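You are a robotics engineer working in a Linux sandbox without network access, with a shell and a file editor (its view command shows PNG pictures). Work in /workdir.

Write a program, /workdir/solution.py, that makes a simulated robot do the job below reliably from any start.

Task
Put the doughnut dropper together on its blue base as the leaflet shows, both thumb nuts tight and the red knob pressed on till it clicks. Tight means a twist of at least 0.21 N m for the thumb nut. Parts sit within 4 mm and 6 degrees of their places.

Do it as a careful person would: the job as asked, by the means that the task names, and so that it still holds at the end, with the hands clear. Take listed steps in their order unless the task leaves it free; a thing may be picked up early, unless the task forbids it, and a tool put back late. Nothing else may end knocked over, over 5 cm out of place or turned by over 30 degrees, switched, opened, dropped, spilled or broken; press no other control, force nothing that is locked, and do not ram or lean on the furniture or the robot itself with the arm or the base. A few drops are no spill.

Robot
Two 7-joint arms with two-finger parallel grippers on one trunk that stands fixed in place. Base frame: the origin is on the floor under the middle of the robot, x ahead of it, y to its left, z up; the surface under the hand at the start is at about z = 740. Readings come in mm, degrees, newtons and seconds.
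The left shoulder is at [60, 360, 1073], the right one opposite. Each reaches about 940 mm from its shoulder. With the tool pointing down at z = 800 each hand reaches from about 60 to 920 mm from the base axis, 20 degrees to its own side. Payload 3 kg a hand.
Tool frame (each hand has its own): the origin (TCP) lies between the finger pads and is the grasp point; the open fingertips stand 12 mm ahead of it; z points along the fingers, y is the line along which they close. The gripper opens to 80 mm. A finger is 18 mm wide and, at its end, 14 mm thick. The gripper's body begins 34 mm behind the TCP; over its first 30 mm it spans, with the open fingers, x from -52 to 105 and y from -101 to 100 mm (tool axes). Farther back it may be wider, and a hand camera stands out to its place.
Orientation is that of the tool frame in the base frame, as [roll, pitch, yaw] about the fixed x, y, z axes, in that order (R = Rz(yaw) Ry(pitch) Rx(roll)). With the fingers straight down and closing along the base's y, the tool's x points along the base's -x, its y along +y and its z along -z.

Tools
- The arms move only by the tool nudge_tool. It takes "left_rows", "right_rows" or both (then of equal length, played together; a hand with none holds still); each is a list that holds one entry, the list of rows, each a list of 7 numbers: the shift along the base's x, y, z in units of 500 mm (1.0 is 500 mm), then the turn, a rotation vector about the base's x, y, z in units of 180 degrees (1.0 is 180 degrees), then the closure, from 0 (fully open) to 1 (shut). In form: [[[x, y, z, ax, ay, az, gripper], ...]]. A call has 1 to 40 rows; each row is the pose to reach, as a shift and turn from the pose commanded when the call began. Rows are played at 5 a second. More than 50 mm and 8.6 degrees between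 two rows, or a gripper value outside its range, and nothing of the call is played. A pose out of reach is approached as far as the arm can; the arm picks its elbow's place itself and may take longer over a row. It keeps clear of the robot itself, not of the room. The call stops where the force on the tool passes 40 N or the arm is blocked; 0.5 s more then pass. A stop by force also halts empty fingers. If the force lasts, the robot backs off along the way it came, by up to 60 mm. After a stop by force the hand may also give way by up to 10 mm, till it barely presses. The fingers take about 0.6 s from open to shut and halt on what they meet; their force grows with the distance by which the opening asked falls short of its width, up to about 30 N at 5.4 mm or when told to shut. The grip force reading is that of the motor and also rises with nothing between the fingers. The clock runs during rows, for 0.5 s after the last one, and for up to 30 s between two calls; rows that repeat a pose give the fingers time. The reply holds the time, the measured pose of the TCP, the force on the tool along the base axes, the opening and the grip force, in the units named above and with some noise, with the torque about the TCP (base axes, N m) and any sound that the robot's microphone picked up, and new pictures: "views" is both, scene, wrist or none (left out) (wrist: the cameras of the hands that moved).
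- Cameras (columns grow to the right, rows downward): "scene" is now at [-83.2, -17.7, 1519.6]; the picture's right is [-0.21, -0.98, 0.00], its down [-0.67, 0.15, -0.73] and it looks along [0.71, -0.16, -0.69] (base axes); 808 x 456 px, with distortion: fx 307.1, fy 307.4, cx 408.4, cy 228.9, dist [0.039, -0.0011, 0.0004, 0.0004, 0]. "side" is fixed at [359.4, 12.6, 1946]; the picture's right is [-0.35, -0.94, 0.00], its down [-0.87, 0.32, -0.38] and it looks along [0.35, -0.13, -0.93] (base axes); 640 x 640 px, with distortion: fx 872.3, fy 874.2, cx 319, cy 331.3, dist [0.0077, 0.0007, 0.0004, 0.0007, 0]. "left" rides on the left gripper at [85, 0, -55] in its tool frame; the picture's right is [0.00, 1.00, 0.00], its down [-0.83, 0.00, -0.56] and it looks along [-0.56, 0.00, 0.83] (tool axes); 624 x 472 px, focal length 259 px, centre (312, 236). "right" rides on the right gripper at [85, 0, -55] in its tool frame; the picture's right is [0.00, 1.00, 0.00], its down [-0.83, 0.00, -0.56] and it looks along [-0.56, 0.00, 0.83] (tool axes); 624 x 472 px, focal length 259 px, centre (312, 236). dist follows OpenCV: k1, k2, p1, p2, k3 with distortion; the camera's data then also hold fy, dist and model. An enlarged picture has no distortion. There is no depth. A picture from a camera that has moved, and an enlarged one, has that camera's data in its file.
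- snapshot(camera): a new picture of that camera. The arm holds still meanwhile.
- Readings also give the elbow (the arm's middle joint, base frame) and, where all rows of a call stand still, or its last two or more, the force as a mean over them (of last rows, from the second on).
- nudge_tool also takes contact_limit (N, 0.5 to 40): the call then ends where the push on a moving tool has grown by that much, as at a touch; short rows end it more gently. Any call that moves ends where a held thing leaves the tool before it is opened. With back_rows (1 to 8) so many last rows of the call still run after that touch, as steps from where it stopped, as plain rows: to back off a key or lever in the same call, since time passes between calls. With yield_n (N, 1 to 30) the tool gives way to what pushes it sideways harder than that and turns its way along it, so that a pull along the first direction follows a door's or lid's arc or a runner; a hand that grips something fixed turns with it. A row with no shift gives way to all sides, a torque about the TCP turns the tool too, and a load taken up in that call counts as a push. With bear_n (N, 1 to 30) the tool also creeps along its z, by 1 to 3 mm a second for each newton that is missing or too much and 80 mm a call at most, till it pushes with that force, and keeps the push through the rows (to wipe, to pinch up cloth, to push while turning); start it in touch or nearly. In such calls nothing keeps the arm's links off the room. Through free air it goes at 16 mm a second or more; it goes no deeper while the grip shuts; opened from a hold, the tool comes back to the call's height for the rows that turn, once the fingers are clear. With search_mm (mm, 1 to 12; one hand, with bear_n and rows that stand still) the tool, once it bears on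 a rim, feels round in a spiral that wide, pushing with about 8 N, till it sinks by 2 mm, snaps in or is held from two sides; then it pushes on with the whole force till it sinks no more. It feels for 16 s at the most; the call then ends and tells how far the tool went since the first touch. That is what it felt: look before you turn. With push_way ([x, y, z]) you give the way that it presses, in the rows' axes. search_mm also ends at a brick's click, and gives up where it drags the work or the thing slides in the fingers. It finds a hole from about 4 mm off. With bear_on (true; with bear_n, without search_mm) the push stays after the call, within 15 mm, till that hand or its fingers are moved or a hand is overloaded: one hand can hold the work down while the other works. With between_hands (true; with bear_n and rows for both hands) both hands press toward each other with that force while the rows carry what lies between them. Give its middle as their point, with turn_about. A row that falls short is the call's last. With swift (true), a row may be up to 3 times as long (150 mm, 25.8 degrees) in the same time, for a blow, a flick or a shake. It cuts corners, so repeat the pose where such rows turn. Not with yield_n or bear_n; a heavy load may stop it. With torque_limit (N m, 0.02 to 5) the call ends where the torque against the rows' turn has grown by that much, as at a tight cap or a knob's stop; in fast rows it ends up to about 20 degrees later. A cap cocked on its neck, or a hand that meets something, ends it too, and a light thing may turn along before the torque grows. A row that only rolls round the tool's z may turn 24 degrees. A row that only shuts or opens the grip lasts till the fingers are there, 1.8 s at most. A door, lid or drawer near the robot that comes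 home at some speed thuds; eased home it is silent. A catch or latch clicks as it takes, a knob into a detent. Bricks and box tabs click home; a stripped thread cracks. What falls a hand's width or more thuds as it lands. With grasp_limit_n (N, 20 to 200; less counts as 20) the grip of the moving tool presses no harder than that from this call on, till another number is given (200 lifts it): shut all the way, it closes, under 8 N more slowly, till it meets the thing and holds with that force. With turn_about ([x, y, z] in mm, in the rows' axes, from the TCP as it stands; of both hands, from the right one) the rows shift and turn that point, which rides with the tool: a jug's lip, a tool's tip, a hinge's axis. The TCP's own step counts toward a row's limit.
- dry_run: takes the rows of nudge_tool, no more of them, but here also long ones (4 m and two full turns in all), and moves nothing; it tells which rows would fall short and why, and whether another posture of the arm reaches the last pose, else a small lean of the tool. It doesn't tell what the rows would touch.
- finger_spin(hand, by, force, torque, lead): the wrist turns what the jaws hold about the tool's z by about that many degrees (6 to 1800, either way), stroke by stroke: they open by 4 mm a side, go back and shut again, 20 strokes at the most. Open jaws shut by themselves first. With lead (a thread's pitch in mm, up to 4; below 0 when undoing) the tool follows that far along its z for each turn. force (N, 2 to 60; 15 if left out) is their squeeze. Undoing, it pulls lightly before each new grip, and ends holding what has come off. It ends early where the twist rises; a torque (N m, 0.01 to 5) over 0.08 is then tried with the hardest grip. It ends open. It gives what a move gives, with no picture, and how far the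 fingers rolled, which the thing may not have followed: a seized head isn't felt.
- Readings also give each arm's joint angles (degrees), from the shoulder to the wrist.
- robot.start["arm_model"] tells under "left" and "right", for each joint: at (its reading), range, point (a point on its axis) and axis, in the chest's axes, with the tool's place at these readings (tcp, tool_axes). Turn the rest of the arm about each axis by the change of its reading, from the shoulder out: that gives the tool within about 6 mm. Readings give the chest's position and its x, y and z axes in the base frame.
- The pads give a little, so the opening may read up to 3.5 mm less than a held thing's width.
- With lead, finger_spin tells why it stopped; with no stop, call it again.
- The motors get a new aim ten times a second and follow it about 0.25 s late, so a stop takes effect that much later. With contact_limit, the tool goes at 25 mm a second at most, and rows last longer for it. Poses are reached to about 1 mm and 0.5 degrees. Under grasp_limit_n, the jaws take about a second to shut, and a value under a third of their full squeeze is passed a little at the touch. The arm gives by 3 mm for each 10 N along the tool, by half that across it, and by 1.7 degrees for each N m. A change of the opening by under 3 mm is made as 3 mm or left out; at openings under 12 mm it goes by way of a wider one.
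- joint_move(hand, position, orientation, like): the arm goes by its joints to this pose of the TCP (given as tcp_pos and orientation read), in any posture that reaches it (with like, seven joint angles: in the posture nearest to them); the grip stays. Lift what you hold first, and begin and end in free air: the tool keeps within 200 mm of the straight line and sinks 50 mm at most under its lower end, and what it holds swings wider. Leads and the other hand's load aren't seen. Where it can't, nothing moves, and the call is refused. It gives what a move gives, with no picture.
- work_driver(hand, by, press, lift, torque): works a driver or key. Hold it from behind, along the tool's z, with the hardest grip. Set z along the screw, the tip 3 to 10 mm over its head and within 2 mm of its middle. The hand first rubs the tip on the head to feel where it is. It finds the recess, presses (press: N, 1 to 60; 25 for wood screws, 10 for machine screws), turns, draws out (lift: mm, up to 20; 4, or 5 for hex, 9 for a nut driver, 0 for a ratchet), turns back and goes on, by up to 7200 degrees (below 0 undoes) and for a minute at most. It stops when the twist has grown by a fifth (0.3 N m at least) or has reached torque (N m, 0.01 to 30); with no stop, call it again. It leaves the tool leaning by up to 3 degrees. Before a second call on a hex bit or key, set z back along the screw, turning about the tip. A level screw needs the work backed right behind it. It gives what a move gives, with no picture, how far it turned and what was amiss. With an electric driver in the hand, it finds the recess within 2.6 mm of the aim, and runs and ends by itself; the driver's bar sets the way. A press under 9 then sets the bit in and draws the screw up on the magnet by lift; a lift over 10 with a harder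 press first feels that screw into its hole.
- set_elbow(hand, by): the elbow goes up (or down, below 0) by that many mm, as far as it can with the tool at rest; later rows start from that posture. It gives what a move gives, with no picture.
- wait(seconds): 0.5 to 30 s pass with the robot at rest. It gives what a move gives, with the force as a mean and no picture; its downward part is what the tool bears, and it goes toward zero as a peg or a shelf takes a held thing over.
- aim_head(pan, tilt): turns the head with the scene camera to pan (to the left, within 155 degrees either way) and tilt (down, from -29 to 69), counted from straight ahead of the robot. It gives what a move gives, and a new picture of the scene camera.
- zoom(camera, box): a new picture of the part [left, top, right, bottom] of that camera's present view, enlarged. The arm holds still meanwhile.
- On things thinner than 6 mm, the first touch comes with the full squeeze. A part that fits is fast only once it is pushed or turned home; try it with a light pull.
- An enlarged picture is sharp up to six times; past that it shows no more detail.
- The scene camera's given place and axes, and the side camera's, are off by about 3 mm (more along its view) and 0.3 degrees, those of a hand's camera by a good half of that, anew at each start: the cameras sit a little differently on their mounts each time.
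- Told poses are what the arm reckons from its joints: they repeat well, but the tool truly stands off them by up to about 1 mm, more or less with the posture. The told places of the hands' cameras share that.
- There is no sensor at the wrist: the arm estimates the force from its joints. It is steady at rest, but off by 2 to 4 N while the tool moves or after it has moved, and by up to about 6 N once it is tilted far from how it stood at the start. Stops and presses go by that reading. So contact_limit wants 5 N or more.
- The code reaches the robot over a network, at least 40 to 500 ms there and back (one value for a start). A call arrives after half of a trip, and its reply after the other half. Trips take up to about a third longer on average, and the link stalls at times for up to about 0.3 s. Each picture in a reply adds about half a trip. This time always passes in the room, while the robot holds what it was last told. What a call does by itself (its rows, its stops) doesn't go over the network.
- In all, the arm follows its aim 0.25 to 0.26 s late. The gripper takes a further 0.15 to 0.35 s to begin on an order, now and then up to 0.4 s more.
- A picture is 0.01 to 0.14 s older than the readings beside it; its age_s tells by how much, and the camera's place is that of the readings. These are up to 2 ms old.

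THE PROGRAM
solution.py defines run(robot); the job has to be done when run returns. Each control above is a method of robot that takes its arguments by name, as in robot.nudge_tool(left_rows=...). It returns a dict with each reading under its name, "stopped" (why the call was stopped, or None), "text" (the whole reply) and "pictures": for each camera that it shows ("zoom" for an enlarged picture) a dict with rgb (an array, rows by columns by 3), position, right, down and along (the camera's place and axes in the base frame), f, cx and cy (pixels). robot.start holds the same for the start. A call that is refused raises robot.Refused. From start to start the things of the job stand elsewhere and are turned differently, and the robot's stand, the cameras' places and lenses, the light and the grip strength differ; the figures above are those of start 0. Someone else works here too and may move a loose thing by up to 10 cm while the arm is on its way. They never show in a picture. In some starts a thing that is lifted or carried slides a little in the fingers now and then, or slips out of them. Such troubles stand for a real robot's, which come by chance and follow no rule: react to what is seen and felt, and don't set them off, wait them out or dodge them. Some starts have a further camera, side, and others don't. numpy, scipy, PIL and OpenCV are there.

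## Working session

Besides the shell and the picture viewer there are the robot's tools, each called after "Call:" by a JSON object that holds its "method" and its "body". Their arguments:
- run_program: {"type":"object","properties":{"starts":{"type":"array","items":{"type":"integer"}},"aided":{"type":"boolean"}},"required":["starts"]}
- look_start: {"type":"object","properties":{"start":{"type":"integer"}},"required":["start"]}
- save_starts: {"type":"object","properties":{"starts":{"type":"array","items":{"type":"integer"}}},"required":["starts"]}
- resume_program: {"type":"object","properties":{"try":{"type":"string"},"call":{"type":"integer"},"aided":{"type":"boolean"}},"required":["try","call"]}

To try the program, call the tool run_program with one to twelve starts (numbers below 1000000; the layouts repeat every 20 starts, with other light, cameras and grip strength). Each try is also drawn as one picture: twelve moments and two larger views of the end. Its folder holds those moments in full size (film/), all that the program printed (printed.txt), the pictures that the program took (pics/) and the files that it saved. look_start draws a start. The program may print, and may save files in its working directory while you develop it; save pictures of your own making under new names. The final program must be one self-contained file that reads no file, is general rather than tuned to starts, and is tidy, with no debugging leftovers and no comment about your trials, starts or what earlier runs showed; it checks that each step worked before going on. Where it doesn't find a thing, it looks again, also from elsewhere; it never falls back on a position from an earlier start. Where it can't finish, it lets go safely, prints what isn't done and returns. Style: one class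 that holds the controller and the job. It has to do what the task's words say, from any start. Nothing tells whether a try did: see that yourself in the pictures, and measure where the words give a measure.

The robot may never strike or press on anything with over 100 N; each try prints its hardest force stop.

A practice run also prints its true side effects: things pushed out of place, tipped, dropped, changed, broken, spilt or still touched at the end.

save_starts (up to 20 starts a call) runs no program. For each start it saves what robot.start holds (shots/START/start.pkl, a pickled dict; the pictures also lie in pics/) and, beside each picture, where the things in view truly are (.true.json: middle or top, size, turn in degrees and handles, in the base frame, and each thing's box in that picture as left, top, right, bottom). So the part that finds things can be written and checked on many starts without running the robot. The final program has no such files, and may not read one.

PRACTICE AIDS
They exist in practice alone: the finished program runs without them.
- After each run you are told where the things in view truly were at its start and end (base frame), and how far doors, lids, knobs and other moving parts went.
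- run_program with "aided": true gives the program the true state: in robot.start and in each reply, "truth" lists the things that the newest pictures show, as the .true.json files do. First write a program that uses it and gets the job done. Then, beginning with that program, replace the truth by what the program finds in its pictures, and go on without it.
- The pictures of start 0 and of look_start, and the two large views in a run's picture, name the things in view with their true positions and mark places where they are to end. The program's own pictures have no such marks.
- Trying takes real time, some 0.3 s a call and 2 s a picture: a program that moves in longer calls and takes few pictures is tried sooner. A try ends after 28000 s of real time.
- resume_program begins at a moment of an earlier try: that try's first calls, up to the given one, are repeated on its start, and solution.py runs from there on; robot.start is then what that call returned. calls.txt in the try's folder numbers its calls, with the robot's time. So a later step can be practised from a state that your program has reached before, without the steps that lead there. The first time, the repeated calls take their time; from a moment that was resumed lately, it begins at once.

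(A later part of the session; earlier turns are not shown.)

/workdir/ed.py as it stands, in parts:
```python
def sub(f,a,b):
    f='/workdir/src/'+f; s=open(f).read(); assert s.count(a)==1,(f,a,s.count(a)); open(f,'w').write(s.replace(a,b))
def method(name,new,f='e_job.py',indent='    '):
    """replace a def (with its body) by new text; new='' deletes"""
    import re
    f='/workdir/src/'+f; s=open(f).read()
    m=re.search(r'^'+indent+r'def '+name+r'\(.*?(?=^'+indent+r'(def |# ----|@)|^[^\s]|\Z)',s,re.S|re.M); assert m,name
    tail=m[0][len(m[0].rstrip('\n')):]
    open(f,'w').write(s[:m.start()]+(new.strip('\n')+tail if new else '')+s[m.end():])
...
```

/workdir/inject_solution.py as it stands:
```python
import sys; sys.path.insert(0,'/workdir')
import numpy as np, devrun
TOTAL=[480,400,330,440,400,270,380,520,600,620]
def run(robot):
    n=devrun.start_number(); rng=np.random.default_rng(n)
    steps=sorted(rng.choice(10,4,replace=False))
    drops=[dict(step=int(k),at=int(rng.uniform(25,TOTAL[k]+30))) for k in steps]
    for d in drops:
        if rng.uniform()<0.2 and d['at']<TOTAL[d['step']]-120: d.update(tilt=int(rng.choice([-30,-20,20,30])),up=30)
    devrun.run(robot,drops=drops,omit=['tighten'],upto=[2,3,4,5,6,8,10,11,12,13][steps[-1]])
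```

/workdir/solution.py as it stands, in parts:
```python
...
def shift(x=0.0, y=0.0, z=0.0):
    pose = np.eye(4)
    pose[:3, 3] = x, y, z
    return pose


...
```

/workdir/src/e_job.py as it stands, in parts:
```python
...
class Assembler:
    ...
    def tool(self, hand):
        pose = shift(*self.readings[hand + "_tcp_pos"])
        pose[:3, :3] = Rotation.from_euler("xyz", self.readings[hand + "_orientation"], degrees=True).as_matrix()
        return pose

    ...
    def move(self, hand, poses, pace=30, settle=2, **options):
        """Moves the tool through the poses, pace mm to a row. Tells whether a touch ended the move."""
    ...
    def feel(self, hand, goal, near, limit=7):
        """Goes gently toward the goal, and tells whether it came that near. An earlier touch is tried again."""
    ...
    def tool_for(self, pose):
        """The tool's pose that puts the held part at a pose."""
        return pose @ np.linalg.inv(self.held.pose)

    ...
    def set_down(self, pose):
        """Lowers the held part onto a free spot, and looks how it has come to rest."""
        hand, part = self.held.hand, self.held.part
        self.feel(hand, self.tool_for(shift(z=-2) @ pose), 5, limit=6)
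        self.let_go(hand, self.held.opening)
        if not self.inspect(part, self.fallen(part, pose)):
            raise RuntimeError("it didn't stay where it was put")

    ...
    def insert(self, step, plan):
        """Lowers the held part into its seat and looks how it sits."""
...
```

```bash
cd /workdir && cat > tmp/e4.py <<'EOF'
import sys; sys.path.insert(0,'/workdir')
from ed import *
sub('e_job.py','''        self.feel(hand, self.tool_for(shift(z=-2) @ pose), 5, limit=6)
''','''        self.feel(hand, self.tool_for(shift(z=-1) @ pose), 5, limit=6)
        self.move(hand, [shift(z=2) @ self.tool(hand)], settle=0)
''')
EOF
python3 tmp/e4.py; bash build.sh; cp inject_solution.py solution.py
```

```text
(no output)
```

Call:
{"method": "run_program", "body": {"starts": [117,118,119,120,121,122,123,124,125,126], "aided": true}}

```text
start 117: the program ran to its end; ended at 975 s after 409 calls; force stops 0; side effects: none; picture: runs/038_start117/film.png
truly, at the start (base frame, mm): dropper base middle [766.0, -122.0, 807.0], turned -91.0 degrees; drip pan middle [720.0, 168.0, 764.0], turned -91.0 degrees; bridge plate middle [706.0, -377.0, 770.0], turned -91.0 degrees; forming sleeve middle [800.0, -293.0, 774.0], turned -91.0 degrees; batter hopper middle [844.0, 132.0, 795.0], turned -91.0 degrees; dropper plunger middle [823.0, -448.0, 839.0], turned -1.0 degrees; spacer tube middle [758.0, 33.0, 787.0], turned -91.0 degrees; spacer tube middle [818.0, 32.0, 787.0], turned -91.0 degrees; plunger knob middle [799.0, -373.0, 766.0], turned 179.0 degrees; thumb nut middle [694.0, 78.0, 760.0], turned 179.0 degrees; thumb nut middle [693.0, 18.0, 760.0], turned 179.0 degrees; doughnut dropper board middle [826.0, -123.0, 762.0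], turned -91.0 degrees
truly, at the end (base frame, mm): dropper base middle [766.0, -122.0, 807.0], turned -91.0 degrees; drip pan middle [766.0, -123.0, 779.0], turned -36.0 degrees; bridge plate middle [766.0, -123.0, 841.0], turned -91.0 degrees; forming sleeve middle [767.0, -123.0, 834.0], turned -46.0 degrees; batter hopper middle [768.0, -124.0, 887.0], turned -179.0 degrees; dropper plunger middle [823.0, -448.0, 839.0], turned -1.0 degrees; spacer tube middle [765.0, -203.0, 802.0], turned -108.0 degrees; spacer tube middle [767.0, -42.0, 802.0], turned -167.0 degrees; plunger knob middle [799.0, -373.0, 766.0], turned 179.0 degrees; thumb nut middle [767.0, -42.0, 860.0], turned 179.0 degrees; thumb nut middle [766.0, -202.0, 860.0], turned 119.0 degrees; doughnut dropper board middle [826.0, -123.0, 762.0], turned -91.0 degrees; leaflet middle [1107.0, -183.0, 873.0], turned -89.0 degrees
Trouble in the task to fit the drip pan: it slipped out of the fingers.
Trouble in the task to fit the drip pan: it slipped out of the fingers.
Trouble in the task to fit the spacer tube: it slipped out of the fingers.
Trouble in the task to fit the spacer tube: it slipped out of the fingers.
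Trouble in the task to fit the batter hopper: it slipped out of the fingers.
The dropper is put together.

start 118: the program ran to its end; ended at 1019 s after 443 calls; force stops 0; side effects: none; picture: runs/038_start118/film.png
truly, at the start (base frame, mm): dropper base middle [770.0, -118.0, 807.0], turned -90.0 degrees; drip pan middle [720.0, 172.0, 764.0], turned -90.0 degrees; bridge plate middle [712.0, -373.0, 770.0], turned -90.0 degrees; forming sleeve middle [805.0, -288.0, 774.0], turned -90.0 degrees; batter hopper middle [845.0, 137.0, 795.0], turned -90.0 degrees; dropper plunger middle [830.0, -443.0, 839.0], turned 0.0 degrees; spacer tube middle [760.0, 37.0, 787.0], turned -90.0 degrees; spacer tube middle [820.0, 37.0, 787.0], turned -90.0 degrees; plunger knob middle [805.0, -368.0, 766.0], turned -180.0 degrees; thumb nut middle [695.0, 82.0, 760.0], turned -180.0 degrees; thumb nut middle [695.0, 22.0, 760.0], turned -180.0 degrees; doughnut dropper board middle [830.0, -118.0, 762.0], turned -90.0 degrees
truly, at the end (base frame, mm): dropper base middle [770.0, -118.0, 807.0], turned -90.0 degrees; drip pan middle [770.0, -118.0, 779.0], turned -134.0 degrees; bridge plate middle [770.0, -118.0, 841.0], turned -90.0 degrees; forming sleeve middle [770.0, -118.0, 834.0], turned -45.0 degrees; batter hopper middle [769.0, -118.0, 887.0], turned 136.0 degrees; dropper plunger middle [770.0, -117.0, 898.0], turned 90.0 degrees; spacer tube middle [770.0, -198.0, 802.0], turned -121.0 degrees; spacer tube middle [770.0, -38.0, 802.0], turned -101.0 degrees; plunger knob middle [770.0, -117.0, 990.0], turned -150.0 degrees; thumb nut middle [770.0, -38.0, 860.0], turned 170.0 degrees; thumb nut middle [770.0, -198.0,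 860.0], turned 120.0 degrees; doughnut dropper board middle [830.0, -118.0, 762.0], turned -90.0 degrees; leaflet middle [1110.0, -128.0, 873.0], turned -90.0 degrees
Trouble in the task to fit the spacer tube: it slipped out of the fingers.
Trouble in the task to fit the thumb nut: it slipped out of the fingers.
Trouble in the task to fit the batter hopper: it slipped out of the fingers.
Trouble in the task to fit the knob: it slipped out of the fingers.
The dropper is put together.

start 119: the program ran to its end; ended at 953 s after 402 calls; force stops 0; side effects: none; picture: runs/038_start119/film.png
truly, at the start (base frame, mm): dropper base middle [770.0, -118.0, 807.0], turned -90.0 degrees; drip pan middle [720.0, 172.0, 764.0], turned -90.0 degrees; bridge plate middle [712.0, -373.0, 770.0], turned -90.0 degrees; forming sleeve middle [805.0, -288.0, 774.0], turned -90.0 degrees; batter hopper middle [845.0, 137.0, 795.0], turned -90.0 degrees; dropper plunger middle [830.0, -443.0, 839.0], turned 0.0 degrees; spacer tube middle [760.0, 37.0, 787.0], turned -90.0 degrees; spacer tube middle [820.0, 37.0, 787.0], turned -90.0 degrees; plunger knob middle [805.0, -368.0, 766.0], turned 180.0 degrees; thumb nut middle [695.0, 82.0, 760.0], turned -180.0 degrees; thumb nut middle [695.0, 22.0, 760.0], turned -180.0 degrees
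truly, at the end (base frame, mm): dropper base middle [770.0, -118.0, 807.0], turned -90.0 degrees; drip pan middle [771.0, -118.0, 779.0], turned -133.0 degrees; bridge plate middle [771.0, -118.0, 841.0], turned -90.0 degrees; forming sleeve middle [771.0, -118.0, 834.0], turned -45.0 degrees; batter hopper middle [771.0, -118.0, 887.0], turned 71.0 degrees; dropper plunger middle [771.0, -118.0, 898.0], turned 90.0 degrees; spacer tube middle [771.0, -198.0, 802.0], turned -121.0 degrees; spacer tube middle [770.0, -38.0, 802.0], turned -151.0 degrees; plunger knob middle [771.0, -118.0, 990.0], turned -156.0 degrees; thumb nut middle [770.0, -38.0, 860.0], turned 167.0 degrees; thumb nut middle [770.0, -198.0, 860.0], turned 120.0 degrees; doughnut dropper board middle [830.0, -118.0, 762.0], turned -90.0 degrees; leaflet middle [1110.0, -128.0, 873.0], turned -90.0 degrees
Trouble in the task to fit the spacer tube: it slipped out of the fingers.
Trouble in the task to fit the thumb nut: it slipped out of the fingers.
Trouble in the task to fit the batter hopper: it slipped out of the fingers.
Trouble in the task to fit the knob: it slipped out of the fingers.
The dropper is put together.

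start 120: the program ran to its end; ended at 999 s after 412 calls; force stops 0; side effects: none; picture: runs/038_start120/film.png
truly, at the start (base frame, mm): dropper base middle [746.0, -129.0, 807.0], turned -89.0 degrees; drip pan middle [693.0, 160.0, 764.0], turned -89.0 degrees; bridge plate middle [691.0, -385.0, 770.0], turned -89.0 degrees; forming sleeve middle [783.0, -299.0, 774.0], turned -89.0 degrees; batter hopper middle [818.0, 126.0, 795.0], turned -89.0 degrees; dropper plunger middle [810.0, -454.0, 839.0], turned 1.0 degrees; spacer tube middle [734.0, 25.0, 787.0], turned -89.0 degrees; spacer tube middle [794.0, 26.0, 787.0], turned -89.0 degrees; plunger knob middle [784.0, -379.0, 766.0], turned -179.0 degrees; thumb nut middle [669.0, 70.0, 760.0], turned -179.0 degrees; thumb nut middle [670.0, 10.0, 760.0], turned -179.0 degrees; doughnut dropper board middle [806.0, -129.0, 762.0], turned -89.0 degrees
truly, at the end (base frame, mm): dropper base middle [746.0, -129.0, 807.0], turned -89.0 degrees; drip pan middle [746.0, -130.0, 779.0], turned -41.0 degrees; bridge plate middle [747.0, -130.0, 841.0], turned -89.0 degrees; forming sleeve middle [746.0, -130.0, 834.0], turned 84.0 degrees; batter hopper middle [746.0, -131.0, 887.0], turned -61.0 degrees; dropper plunger middle [747.0, -131.0, 898.0], turned 91.0 degrees; spacer tube middle [747.0, -209.0, 802.0], turned -104.0 degrees; spacer tube middle [746.0, -49.0, 802.0], turned -152.0 degrees; plunger knob middle [784.0, -379.0, 766.0], turned -179.0 degrees; thumb nut middle [745.0, -49.0, 860.0], turned -179.0 degrees; thumb nut middle [747.0, -209.0, 860.0], turned -149.0 degrees; doughnut dropper board middle [806.0, -129.0, 762.0], turned -89.0 degrees; leaflet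 middle [1105.0, -125.0, 873.0], turned -83.0 degrees
truly, parts that move: pedal bin lid turns from 0 (shut) to 94 (open) degrees: -0 at the start, -0 to -0 on the way, -0 at the end
Trouble in the task to fit the drip pan: it slipped out of the fingers.
Trouble in the task to fit the spacer tube: it slipped out of the fingers.
Trouble in the task to fit the forming sleeve: it slipped out of the fingers.
Trouble in the task to fit the plunger: it slipped out of the fingers.
The dropper is put together.

start 121: the program ran to its end; ended at 890 s after 323 calls; force stops 0; side effects: none; picture: runs/038_start121/film.png
truly, at the start (base frame, mm): dropper base middle [762.0, -128.0, 807.0], turned -89.0 degrees; drip pan middle [709.0, 162.0, 764.0], turned -89.0 degrees; bridge plate middle [706.0, -383.0, 770.0], turned -89.0 degrees; forming sleeve middle [798.0, -298.0, 774.0], turned -89.0 degrees; batter hopper middle [834.0, 128.0, 795.0], turned -89.0 degrees; dropper plunger middle [824.0, -452.0, 839.0], turned 1.0 degrees; spacer tube middle [750.0, 27.0, 787.0], turned -89.0 degrees; spacer tube middle [810.0, 28.0, 787.0], turned -89.0 degrees; plunger knob middle [799.0, -378.0, 766.0], turned -179.0 degrees; thumb nut middle [685.0, 71.0, 760.0], turned -179.0 degrees; thumb nut middle [685.0, 11.0, 760.0], turned -179.0 degrees
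truly, at the end (base frame, mm): dropper base middle [762.0, -128.0, 807.0], turned -90.0 degrees; drip pan middle [762.0, -128.0, 779.0], turned -119.0 degrees; bridge plate middle [762.0, -128.0, 841.0], turned -90.0 degrees; forming sleeve middle [798.0, -298.0, 774.0], turned -89.0 degrees; batter hopper middle [834.0, 128.0, 795.0], turned -89.0 degrees; dropper plunger middle [824.0, -452.0, 839.0], turned 1.0 degrees; spacer tube middle [762.0, -208.0, 802.0], turned -108.0 degrees; spacer tube middle [760.0, -48.0, 802.0], turned -136.0 degrees; plunger knob middle [799.0, -378.0, 766.0], turned -179.0 degrees; thumb nut middle [761.0, -48.0, 860.0], turned -165.0 degrees; thumb nut middle [762.0, -208.0, 860.0], turned -149.0 degrees; doughnut dropper board middle [822.0, -127.0, 762.0], turned -89.0 degrees; leaflet middle [1114.0, -170.0, 873.0], turned -92.0 degrees
truly, parts that move: pedal bin lid turns from 0 (shut) to 94 (open) degrees: -0 at the start, -0 to -0 on the way, -0 at the end
Trouble in the task to fit the spacer tube: it slipped out of the fingers.
Trouble in the task to fit the spacer tube: it slipped out of the fingers.
Trouble in the task to fit the bridge plate: it slipped out of the fingers.
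Trouble in the task to fit the thumb nut: it slipped out of the fingers.
The dropper is put together.

start 122: the program ran to its end; ended at 1919 s after 665 calls; force stops 0; side effects: none; picture: runs/038_start122/film.png
truly, at the start (base frame, mm): dropper base middle [745.0, -222.0, 807.0], turned -92.0 degrees; drip pan middle [708.0, 70.0, 764.0], turned -92.0 degrees; bridge plate middle [677.0, -474.0, 770.0], turned -92.0 degrees; forming sleeve middle [773.0, -393.0, 774.0], turned -92.0 degrees; batter hopper middle [831.0, 30.0, 795.0], turned -92.0 degrees; dropper plunger middle [792.0, -549.0, 839.0], turned -2.0 degrees; spacer tube middle [742.0, -66.0, 787.0], turned -92.0 degrees; spacer tube middle [802.0, -69.0, 787.0], turned -92.0 degrees; plunger knob middle [770.0, -473.0, 766.0], turned 178.0 degrees; thumb nut middle [679.0, -19.0, 760.0], turned 178.0 degrees; thumb nut middle [676.0, -79.0, 760.0], turned 178.0 degrees
truly, at the end (base frame, mm): dropper base middle [745.0, -222.0, 807.0], turned -92.0 degrees; drip pan middle [745.0, -221.0, 779.0], turned -95.0 degrees; bridge plate middle [745.0, -221.0, 841.0], turned 88.0 degrees; forming sleeve middle [746.0, -222.0, 834.0], turned 149.0 degrees; batter hopper middle [746.0, -223.0, 887.0], turned 106.0 degrees; dropper plunger middle [747.0, -222.0, 898.0], turned 87.0 degrees; spacer tube middle [742.0, -302.0, 802.0], turned -100.0 degrees; spacer tube middle [748.0, -142.0, 802.0], turned -86.0 degrees; plunger knob middle [747.0, -222.0, 990.0], turned -90.0 degrees; thumb nut middle [749.0, -142.0, 860.0], turned 145.0 degrees; thumb nut middle [742.0, -302.0, 860.0], turned -154.0 degrees; doughnut dropper board middle [805.0, -224.0, 762.0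], turned -92.0 degrees; leaflet middle [1098.0, -249.0, 873.0], turned -90.0 degrees
truly, parts that move: pedal bin lid turns from 0 (shut) to 94 (open) degrees: -0 at the start, -0 to -0 on the way, -0 at the end
Trouble in the task to fit the spacer tube: it slipped out of the fingers.
Trouble in the task to fit the spacer tube: it slipped out of the fingers.
Trouble in the task to fit the bridge plate: it slipped out of the fingers.
Trouble in the task to fit the bridge plate: it slipped out of the fingers.
Trouble in the task to fit the thumb nut: it slipped out of the fingers.
Trouble in the task to fit the forming sleeve: it slipped out of the fingers.
Trouble in the task to fit the batter hopper: it slipped out of the fingers.
Trouble in the task to fit the knob: it slipped out of the fingers.
The dropper is put together.

start 123: the program ran to its end; ended at 1390 s after 526 calls; force stops 0; side effects: none; picture: runs/038_start123/film.png
truly, at the start (base frame, mm): dropper base middle [772.0, -133.0, 807.0], turned -89.0 degrees; drip pan middle [717.0, 156.0, 764.0], turned -89.0 degrees; bridge plate middle [719.0, -389.0, 770.0], turned -89.0 degrees; forming sleeve middle [810.0, -302.0, 774.0], turned -89.0 degrees; batter hopper middle [843.0, 123.0, 795.0], turned -89.0 degrees; dropper plunger middle [838.0, -457.0, 839.0], turned 1.0 degrees; spacer tube middle [760.0, 22.0, 787.0], turned -89.0 degrees; spacer tube middle [820.0, 23.0, 787.0], turned -89.0 degrees; plunger knob middle [812.0, -382.0, 766.0], turned -179.0 degrees; thumb nut middle [694.0, 66.0, 760.0], turned -179.0 degrees; thumb nut middle [695.0, 6.0, 760.0], turned -179.0 degrees
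truly, at the end (base frame, mm): dropper base middle [772.0, -133.0, 807.0], turned -89.0 degrees; drip pan middle [772.0, -133.0, 779.0], turned -93.0 degrees; bridge plate middle [773.0, -132.0, 841.0], turned -89.0 degrees; forming sleeve middle [773.0, -133.0, 834.0], turned -43.0 degrees; batter hopper middle [773.0, -133.0, 887.0], turned -59.0 degrees; dropper plunger middle [773.0, -133.0, 898.0], turned 91.0 degrees; spacer tube middle [774.0, -212.0, 802.0], turned -119.0 degrees; spacer tube middle [771.0, -53.0, 802.0], turned -58.0 degrees; plunger knob middle [773.0, -133.0, 990.0], turned 174.0 degrees; thumb nut middle [771.0, -53.0, 860.0], turned 159.0 degrees; thumb nut middle [773.0, -213.0, 860.0], turned 122.0 degrees; doughnut dropper board middle [832.0, -132.0, 762.0], turned -89.0 degrees; leaflet middle [1110.0, -128.0, 873.0], turned -90.0 degrees
Trouble in the task to fit the drip pan: it slipped out of the fingers.
Trouble in the task to fit the thumb nut: no hand can get at it.
Trouble in the task to fit the thumb nut: no hand can get at it.
Trouble in the task to fit the thumb nut: it slipped out of the fingers.
Trouble in the task to fit the plunger: it slipped out of the fingers.
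Trouble in the task to fit the knob: it slipped out of the fingers.
The dropper is put together.

start 124: the program ran to its end; ended at 1573 s after 583 calls; force stops 0; side effects: none; picture: runs/038_start124/film.png
truly, at the start (base frame, mm): dropper base middle [762.0, -126.0, 807.0], turned -88.0 degrees; drip pan middle [704.0, 163.0, 764.0], turned -88.0 degrees; bridge plate middle [711.0, -382.0, 770.0], turned -88.0 degrees; forming sleeve middle [801.0, -295.0, 774.0], turned -88.0 degrees; batter hopper middle [830.0, 131.0, 795.0], turned -88.0 degrees; dropper plunger middle [831.0, -449.0, 839.0], turned 2.0 degrees; spacer tube middle [747.0, 29.0, 787.0], turned -88.0 degrees; spacer tube middle [807.0, 31.0, 787.0], turned -88.0 degrees; plunger knob middle [803.0, -375.0, 766.0], turned -178.0 degrees; thumb nut middle [681.0, 72.0, 760.0], turned -178.0 degrees; thumb nut middle [683.0, 12.0, 760.0], turned -178.0 degrees; doughnut dropper board middle [822.0, -124.0, 762.0], turned -88.0 degrees
truly, at the end (base frame, mm): dropper base middle [761.0, -126.0, 807.0], turned -88.0 degrees; drip pan middle [761.0, -126.0, 779.0], turned -116.0 degrees; bridge plate middle [761.0, -125.0, 841.0], turned -88.0 degrees; forming sleeve middle [762.0, -125.0, 834.0], turned -2.0 degrees; batter hopper middle [762.0, -125.0, 887.0], turned 168.0 degrees; dropper plunger middle [763.0, -125.0, 898.0], turned 91.0 degrees; spacer tube middle [764.0, -206.0, 802.0], turned -117.0 degrees; spacer tube middle [759.0, -46.0, 802.0], turned -148.0 degrees; plunger knob middle [765.0, -125.0, 990.0], turned 9.0 degrees; thumb nut middle [759.0, -46.0, 860.0], turned -178.0 degrees; thumb nut middle [764.0, -206.0, 860.0], turned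 -146.0 degrees; doughnut dropper board middle [822.0, -124.0, 762.0], turned -88.0 degrees; leaflet middle [1112.0, -177.0, 873.0], turned -91.0 degrees
truly, parts that move: pedal bin lid turns from 0 (shut) to 94 (open) degrees: -0 at the start, -0 to -0 on the way, -0 at the end
Trouble in the task to fit the bridge plate: it slipped out of the fingers.
Trouble in the task to fit the forming sleeve: it slipped out of the fingers.
Trouble in the task to fit the batter hopper: it slipped out of the fingers.
Trouble in the task to fit the plunger: it slipped out of the fingers.
Trouble in the task to fit the knob: it slipped out of the fingers.
The dropper is put together.

start 125: the program ran to its end; ended at 1040 s after 405 calls; force stops 0; side effects: none; picture: runs/038_start125/film.png
truly, at the start (base frame, mm): dropper base middle [776.0, -119.0, 807.0], turned -90.0 degrees; drip pan middle [728.0, 171.0, 764.0], turned -90.0 degrees; bridge plate middle [717.0, -374.0, 770.0], turned -90.0 degrees; forming sleeve middle [811.0, -289.0, 774.0], turned -90.0 degrees; batter hopper middle [852.0, 135.0, 795.0], turned -90.0 degrees; dropper plunger middle [835.0, -445.0, 839.0], turned 0.0 degrees; spacer tube middle [767.0, 36.0, 787.0], turned -90.0 degrees; spacer tube middle [827.0, 35.0, 787.0], turned -90.0 degrees; plunger knob middle [810.0, -369.0, 766.0], turned 180.0 degrees; thumb nut middle [702.0, 81.0, 760.0], turned 180.0 degrees; thumb nut middle [702.0, 21.0, 760.0], turned 180.0 degrees; doughnut dropper board middle [836.0, -120.0, 762.0], turned -90.0 degrees
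truly, at the end (base frame, mm): dropper base middle [776.0, -119.0, 807.0], turned -90.0 degrees; drip pan middle [777.0, -119.0, 779.0], turned 176.0 degrees; bridge plate middle [777.0, -119.0, 841.0], turned -90.0 degrees; forming sleeve middle [777.0, -119.0, 834.0], turned 109.0 degrees; batter hopper middle [852.0, 135.0, 795.0], turned -90.0 degrees; dropper plunger middle [835.0, -445.0, 839.0], turned 0.0 degrees; spacer tube middle [776.0, -199.0, 802.0], turned -126.0 degrees; spacer tube middle [777.0, -40.0, 802.0], turned -151.0 degrees; plunger knob middle [810.0, -369.0, 766.0], turned 180.0 degrees; thumb nut middle [777.0, -39.0, 860.0], turned 179.0 degrees; thumb nut middle [776.0, -199.0, 860.0], turned 135.0 degrees; doughnut dropper board middle [836.0, -120.0, 762.0], turned -90.0 degrees; leaflet middle [1110.0, -128.0, 873.0], turned -90.0 degrees
Trouble in the task to fit the drip pan: it slipped out of the fingers.
Trouble in the task to fit the bridge plate: it slipped out of the fingers.
Trouble in the task to fit the thumb nut: it slipped out of the fingers.
Trouble in the task to fit the forming sleeve: it slipped out of the fingers.
The dropper is put together.

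start 126: the program ran to its end; ended at 6739 s after 1554 calls; force stops 0; side effects: none; picture: runs/038_start126/film.png
truly, at the start (base frame, mm): dropper base middle [757.0, -121.0, 807.0], turned -90.0 degrees; drip pan middle [704.0, 169.0, 764.0], turned -90.0 degrees; bridge plate middle [701.0, -376.0, 770.0], turned -90.0 degrees; forming sleeve middle [793.0, -290.0, 774.0], turned -90.0 degrees; batter hopper middle [830.0, 135.0, 795.0], turned -90.0 degrees; dropper plunger middle [819.0, -445.0, 839.0], turned 0.0 degrees; spacer tube middle [745.0, 34.0, 787.0], turned -90.0 degrees; spacer tube middle [805.0, 35.0, 787.0], turned -90.0 degrees; plunger knob middle [794.0, -370.0, 766.0], turned -180.0 degrees; thumb nut middle [680.0, 79.0, 760.0], turned -180.0 degrees; thumb nut middle [681.0, 19.0, 760.0], turned -180.0 degrees
truly, at the end (base frame, mm): dropper base middle [756.0, -121.0, 807.0], turned -90.0 degrees; drip pan middle [757.0, -122.0, 779.0], turned -169.0 degrees; bridge plate middle [757.0, -121.0, 841.0], turned -90.0 degrees; forming sleeve middle [757.0, -121.0, 834.0], turned -51.0 degrees; batter hopper middle [757.0, -121.0, 887.0], turned -64.0 degrees; dropper plunger middle [684.0, -78.0, 806.0], turned -5.0 degrees; spacer tube middle [757.0, -201.0, 802.0], turned -120.0 degrees; spacer tube middle [756.0, -40.0, 802.0], turned -7.0 degrees; plunger knob middle [794.0, -370.0, 766.0], turned -180.0 degrees; thumb nut middle [756.0, -41.0, 860.0], turned -179.0 degrees; thumb nut middle [757.0, -201.0, 860.0], turned 124.0 degrees
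Trouble in the task to fit the drip pan: it slipped out of the fingers.
Trouble in the task to fit the spacer tube: it slipped out of the fingers.
Trouble in the task to fit the spacer tube: it slipped out of the fingers.
Trouble in the task to fit the spacer tube: it slipped out of the fingers.
Trouble in the task to fit the thumb nut: it slipped out of the fingers.
Trouble in the task to fit the forming sleeve: it slipped out of the fingers.
Trouble in the task to fit the plunger: it slipped out of the fingers.
The plunger is nowhere to be seen.
Trouble in the task to fit the plunger: it hasn't been found.
The plunger is nowhere to be seen.
Trouble in the task to fit the plunger: it hasn't been found.
The plunger is nowhere to be seen.
Trouble in the task to fit the plunger: it hasn't been found.
The plunger is nowhere to be seen.
Trouble in the task to fit the plunger: it hasn't been found.
The plunger is nowhere to be seen.
Trouble in the task to fit the plunger: it hasn't been found.
The plunger is nowhere to be seen.
Trouble in the task to fit the plunger: it hasn't been found.
The plunger is nowhere to be seen.
Trouble in the task to fit the plunger: it hasn't been found.
Not done: fit the plunger, fit the knob
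```

```bash
cd /workdir; ls; wc -l src/*.py; ls runs | tail -15
```

```text
__pycache__
bench.py
build.sh
callpics.py
dev_solution.py
devlib.py
devrun.py
dig.sh
dims.py
dims2.py
ed.py
elb.py
fitlib.py
geo.py
inject_solution.py
inspect0.py
lg.sh
m1.py
m2.py
m3.py
m4.py
m5.py
margins.py
mont.py
nomtest.py
nutyaw.py
off.py
out.sh
pics
plantest.py
prep.py
prog.py
reachtest.py
runs
shots
showlog.py
slides.py
solution.py
src
start0
t1.py
t10.py
t11.py
t12.py
t13.py
t2.py
t3.py
t4.py
t5.py
t6.py
t7.py
t8.py
t9.py
tmp
vt.py
  207 src/a_geometry.py
  159 src/b_kit.py
  276 src/c_vision.py
  106 src/d_arm.py
 1026 src/e_job.py
 1774 total
036_start310
037_start311
037_start312
037_start313
037_start314
038_start117
038_start118
038_start119
038_start120
038_start121
038_start122
038_start123
038_start124
038_start125
038_start126
```

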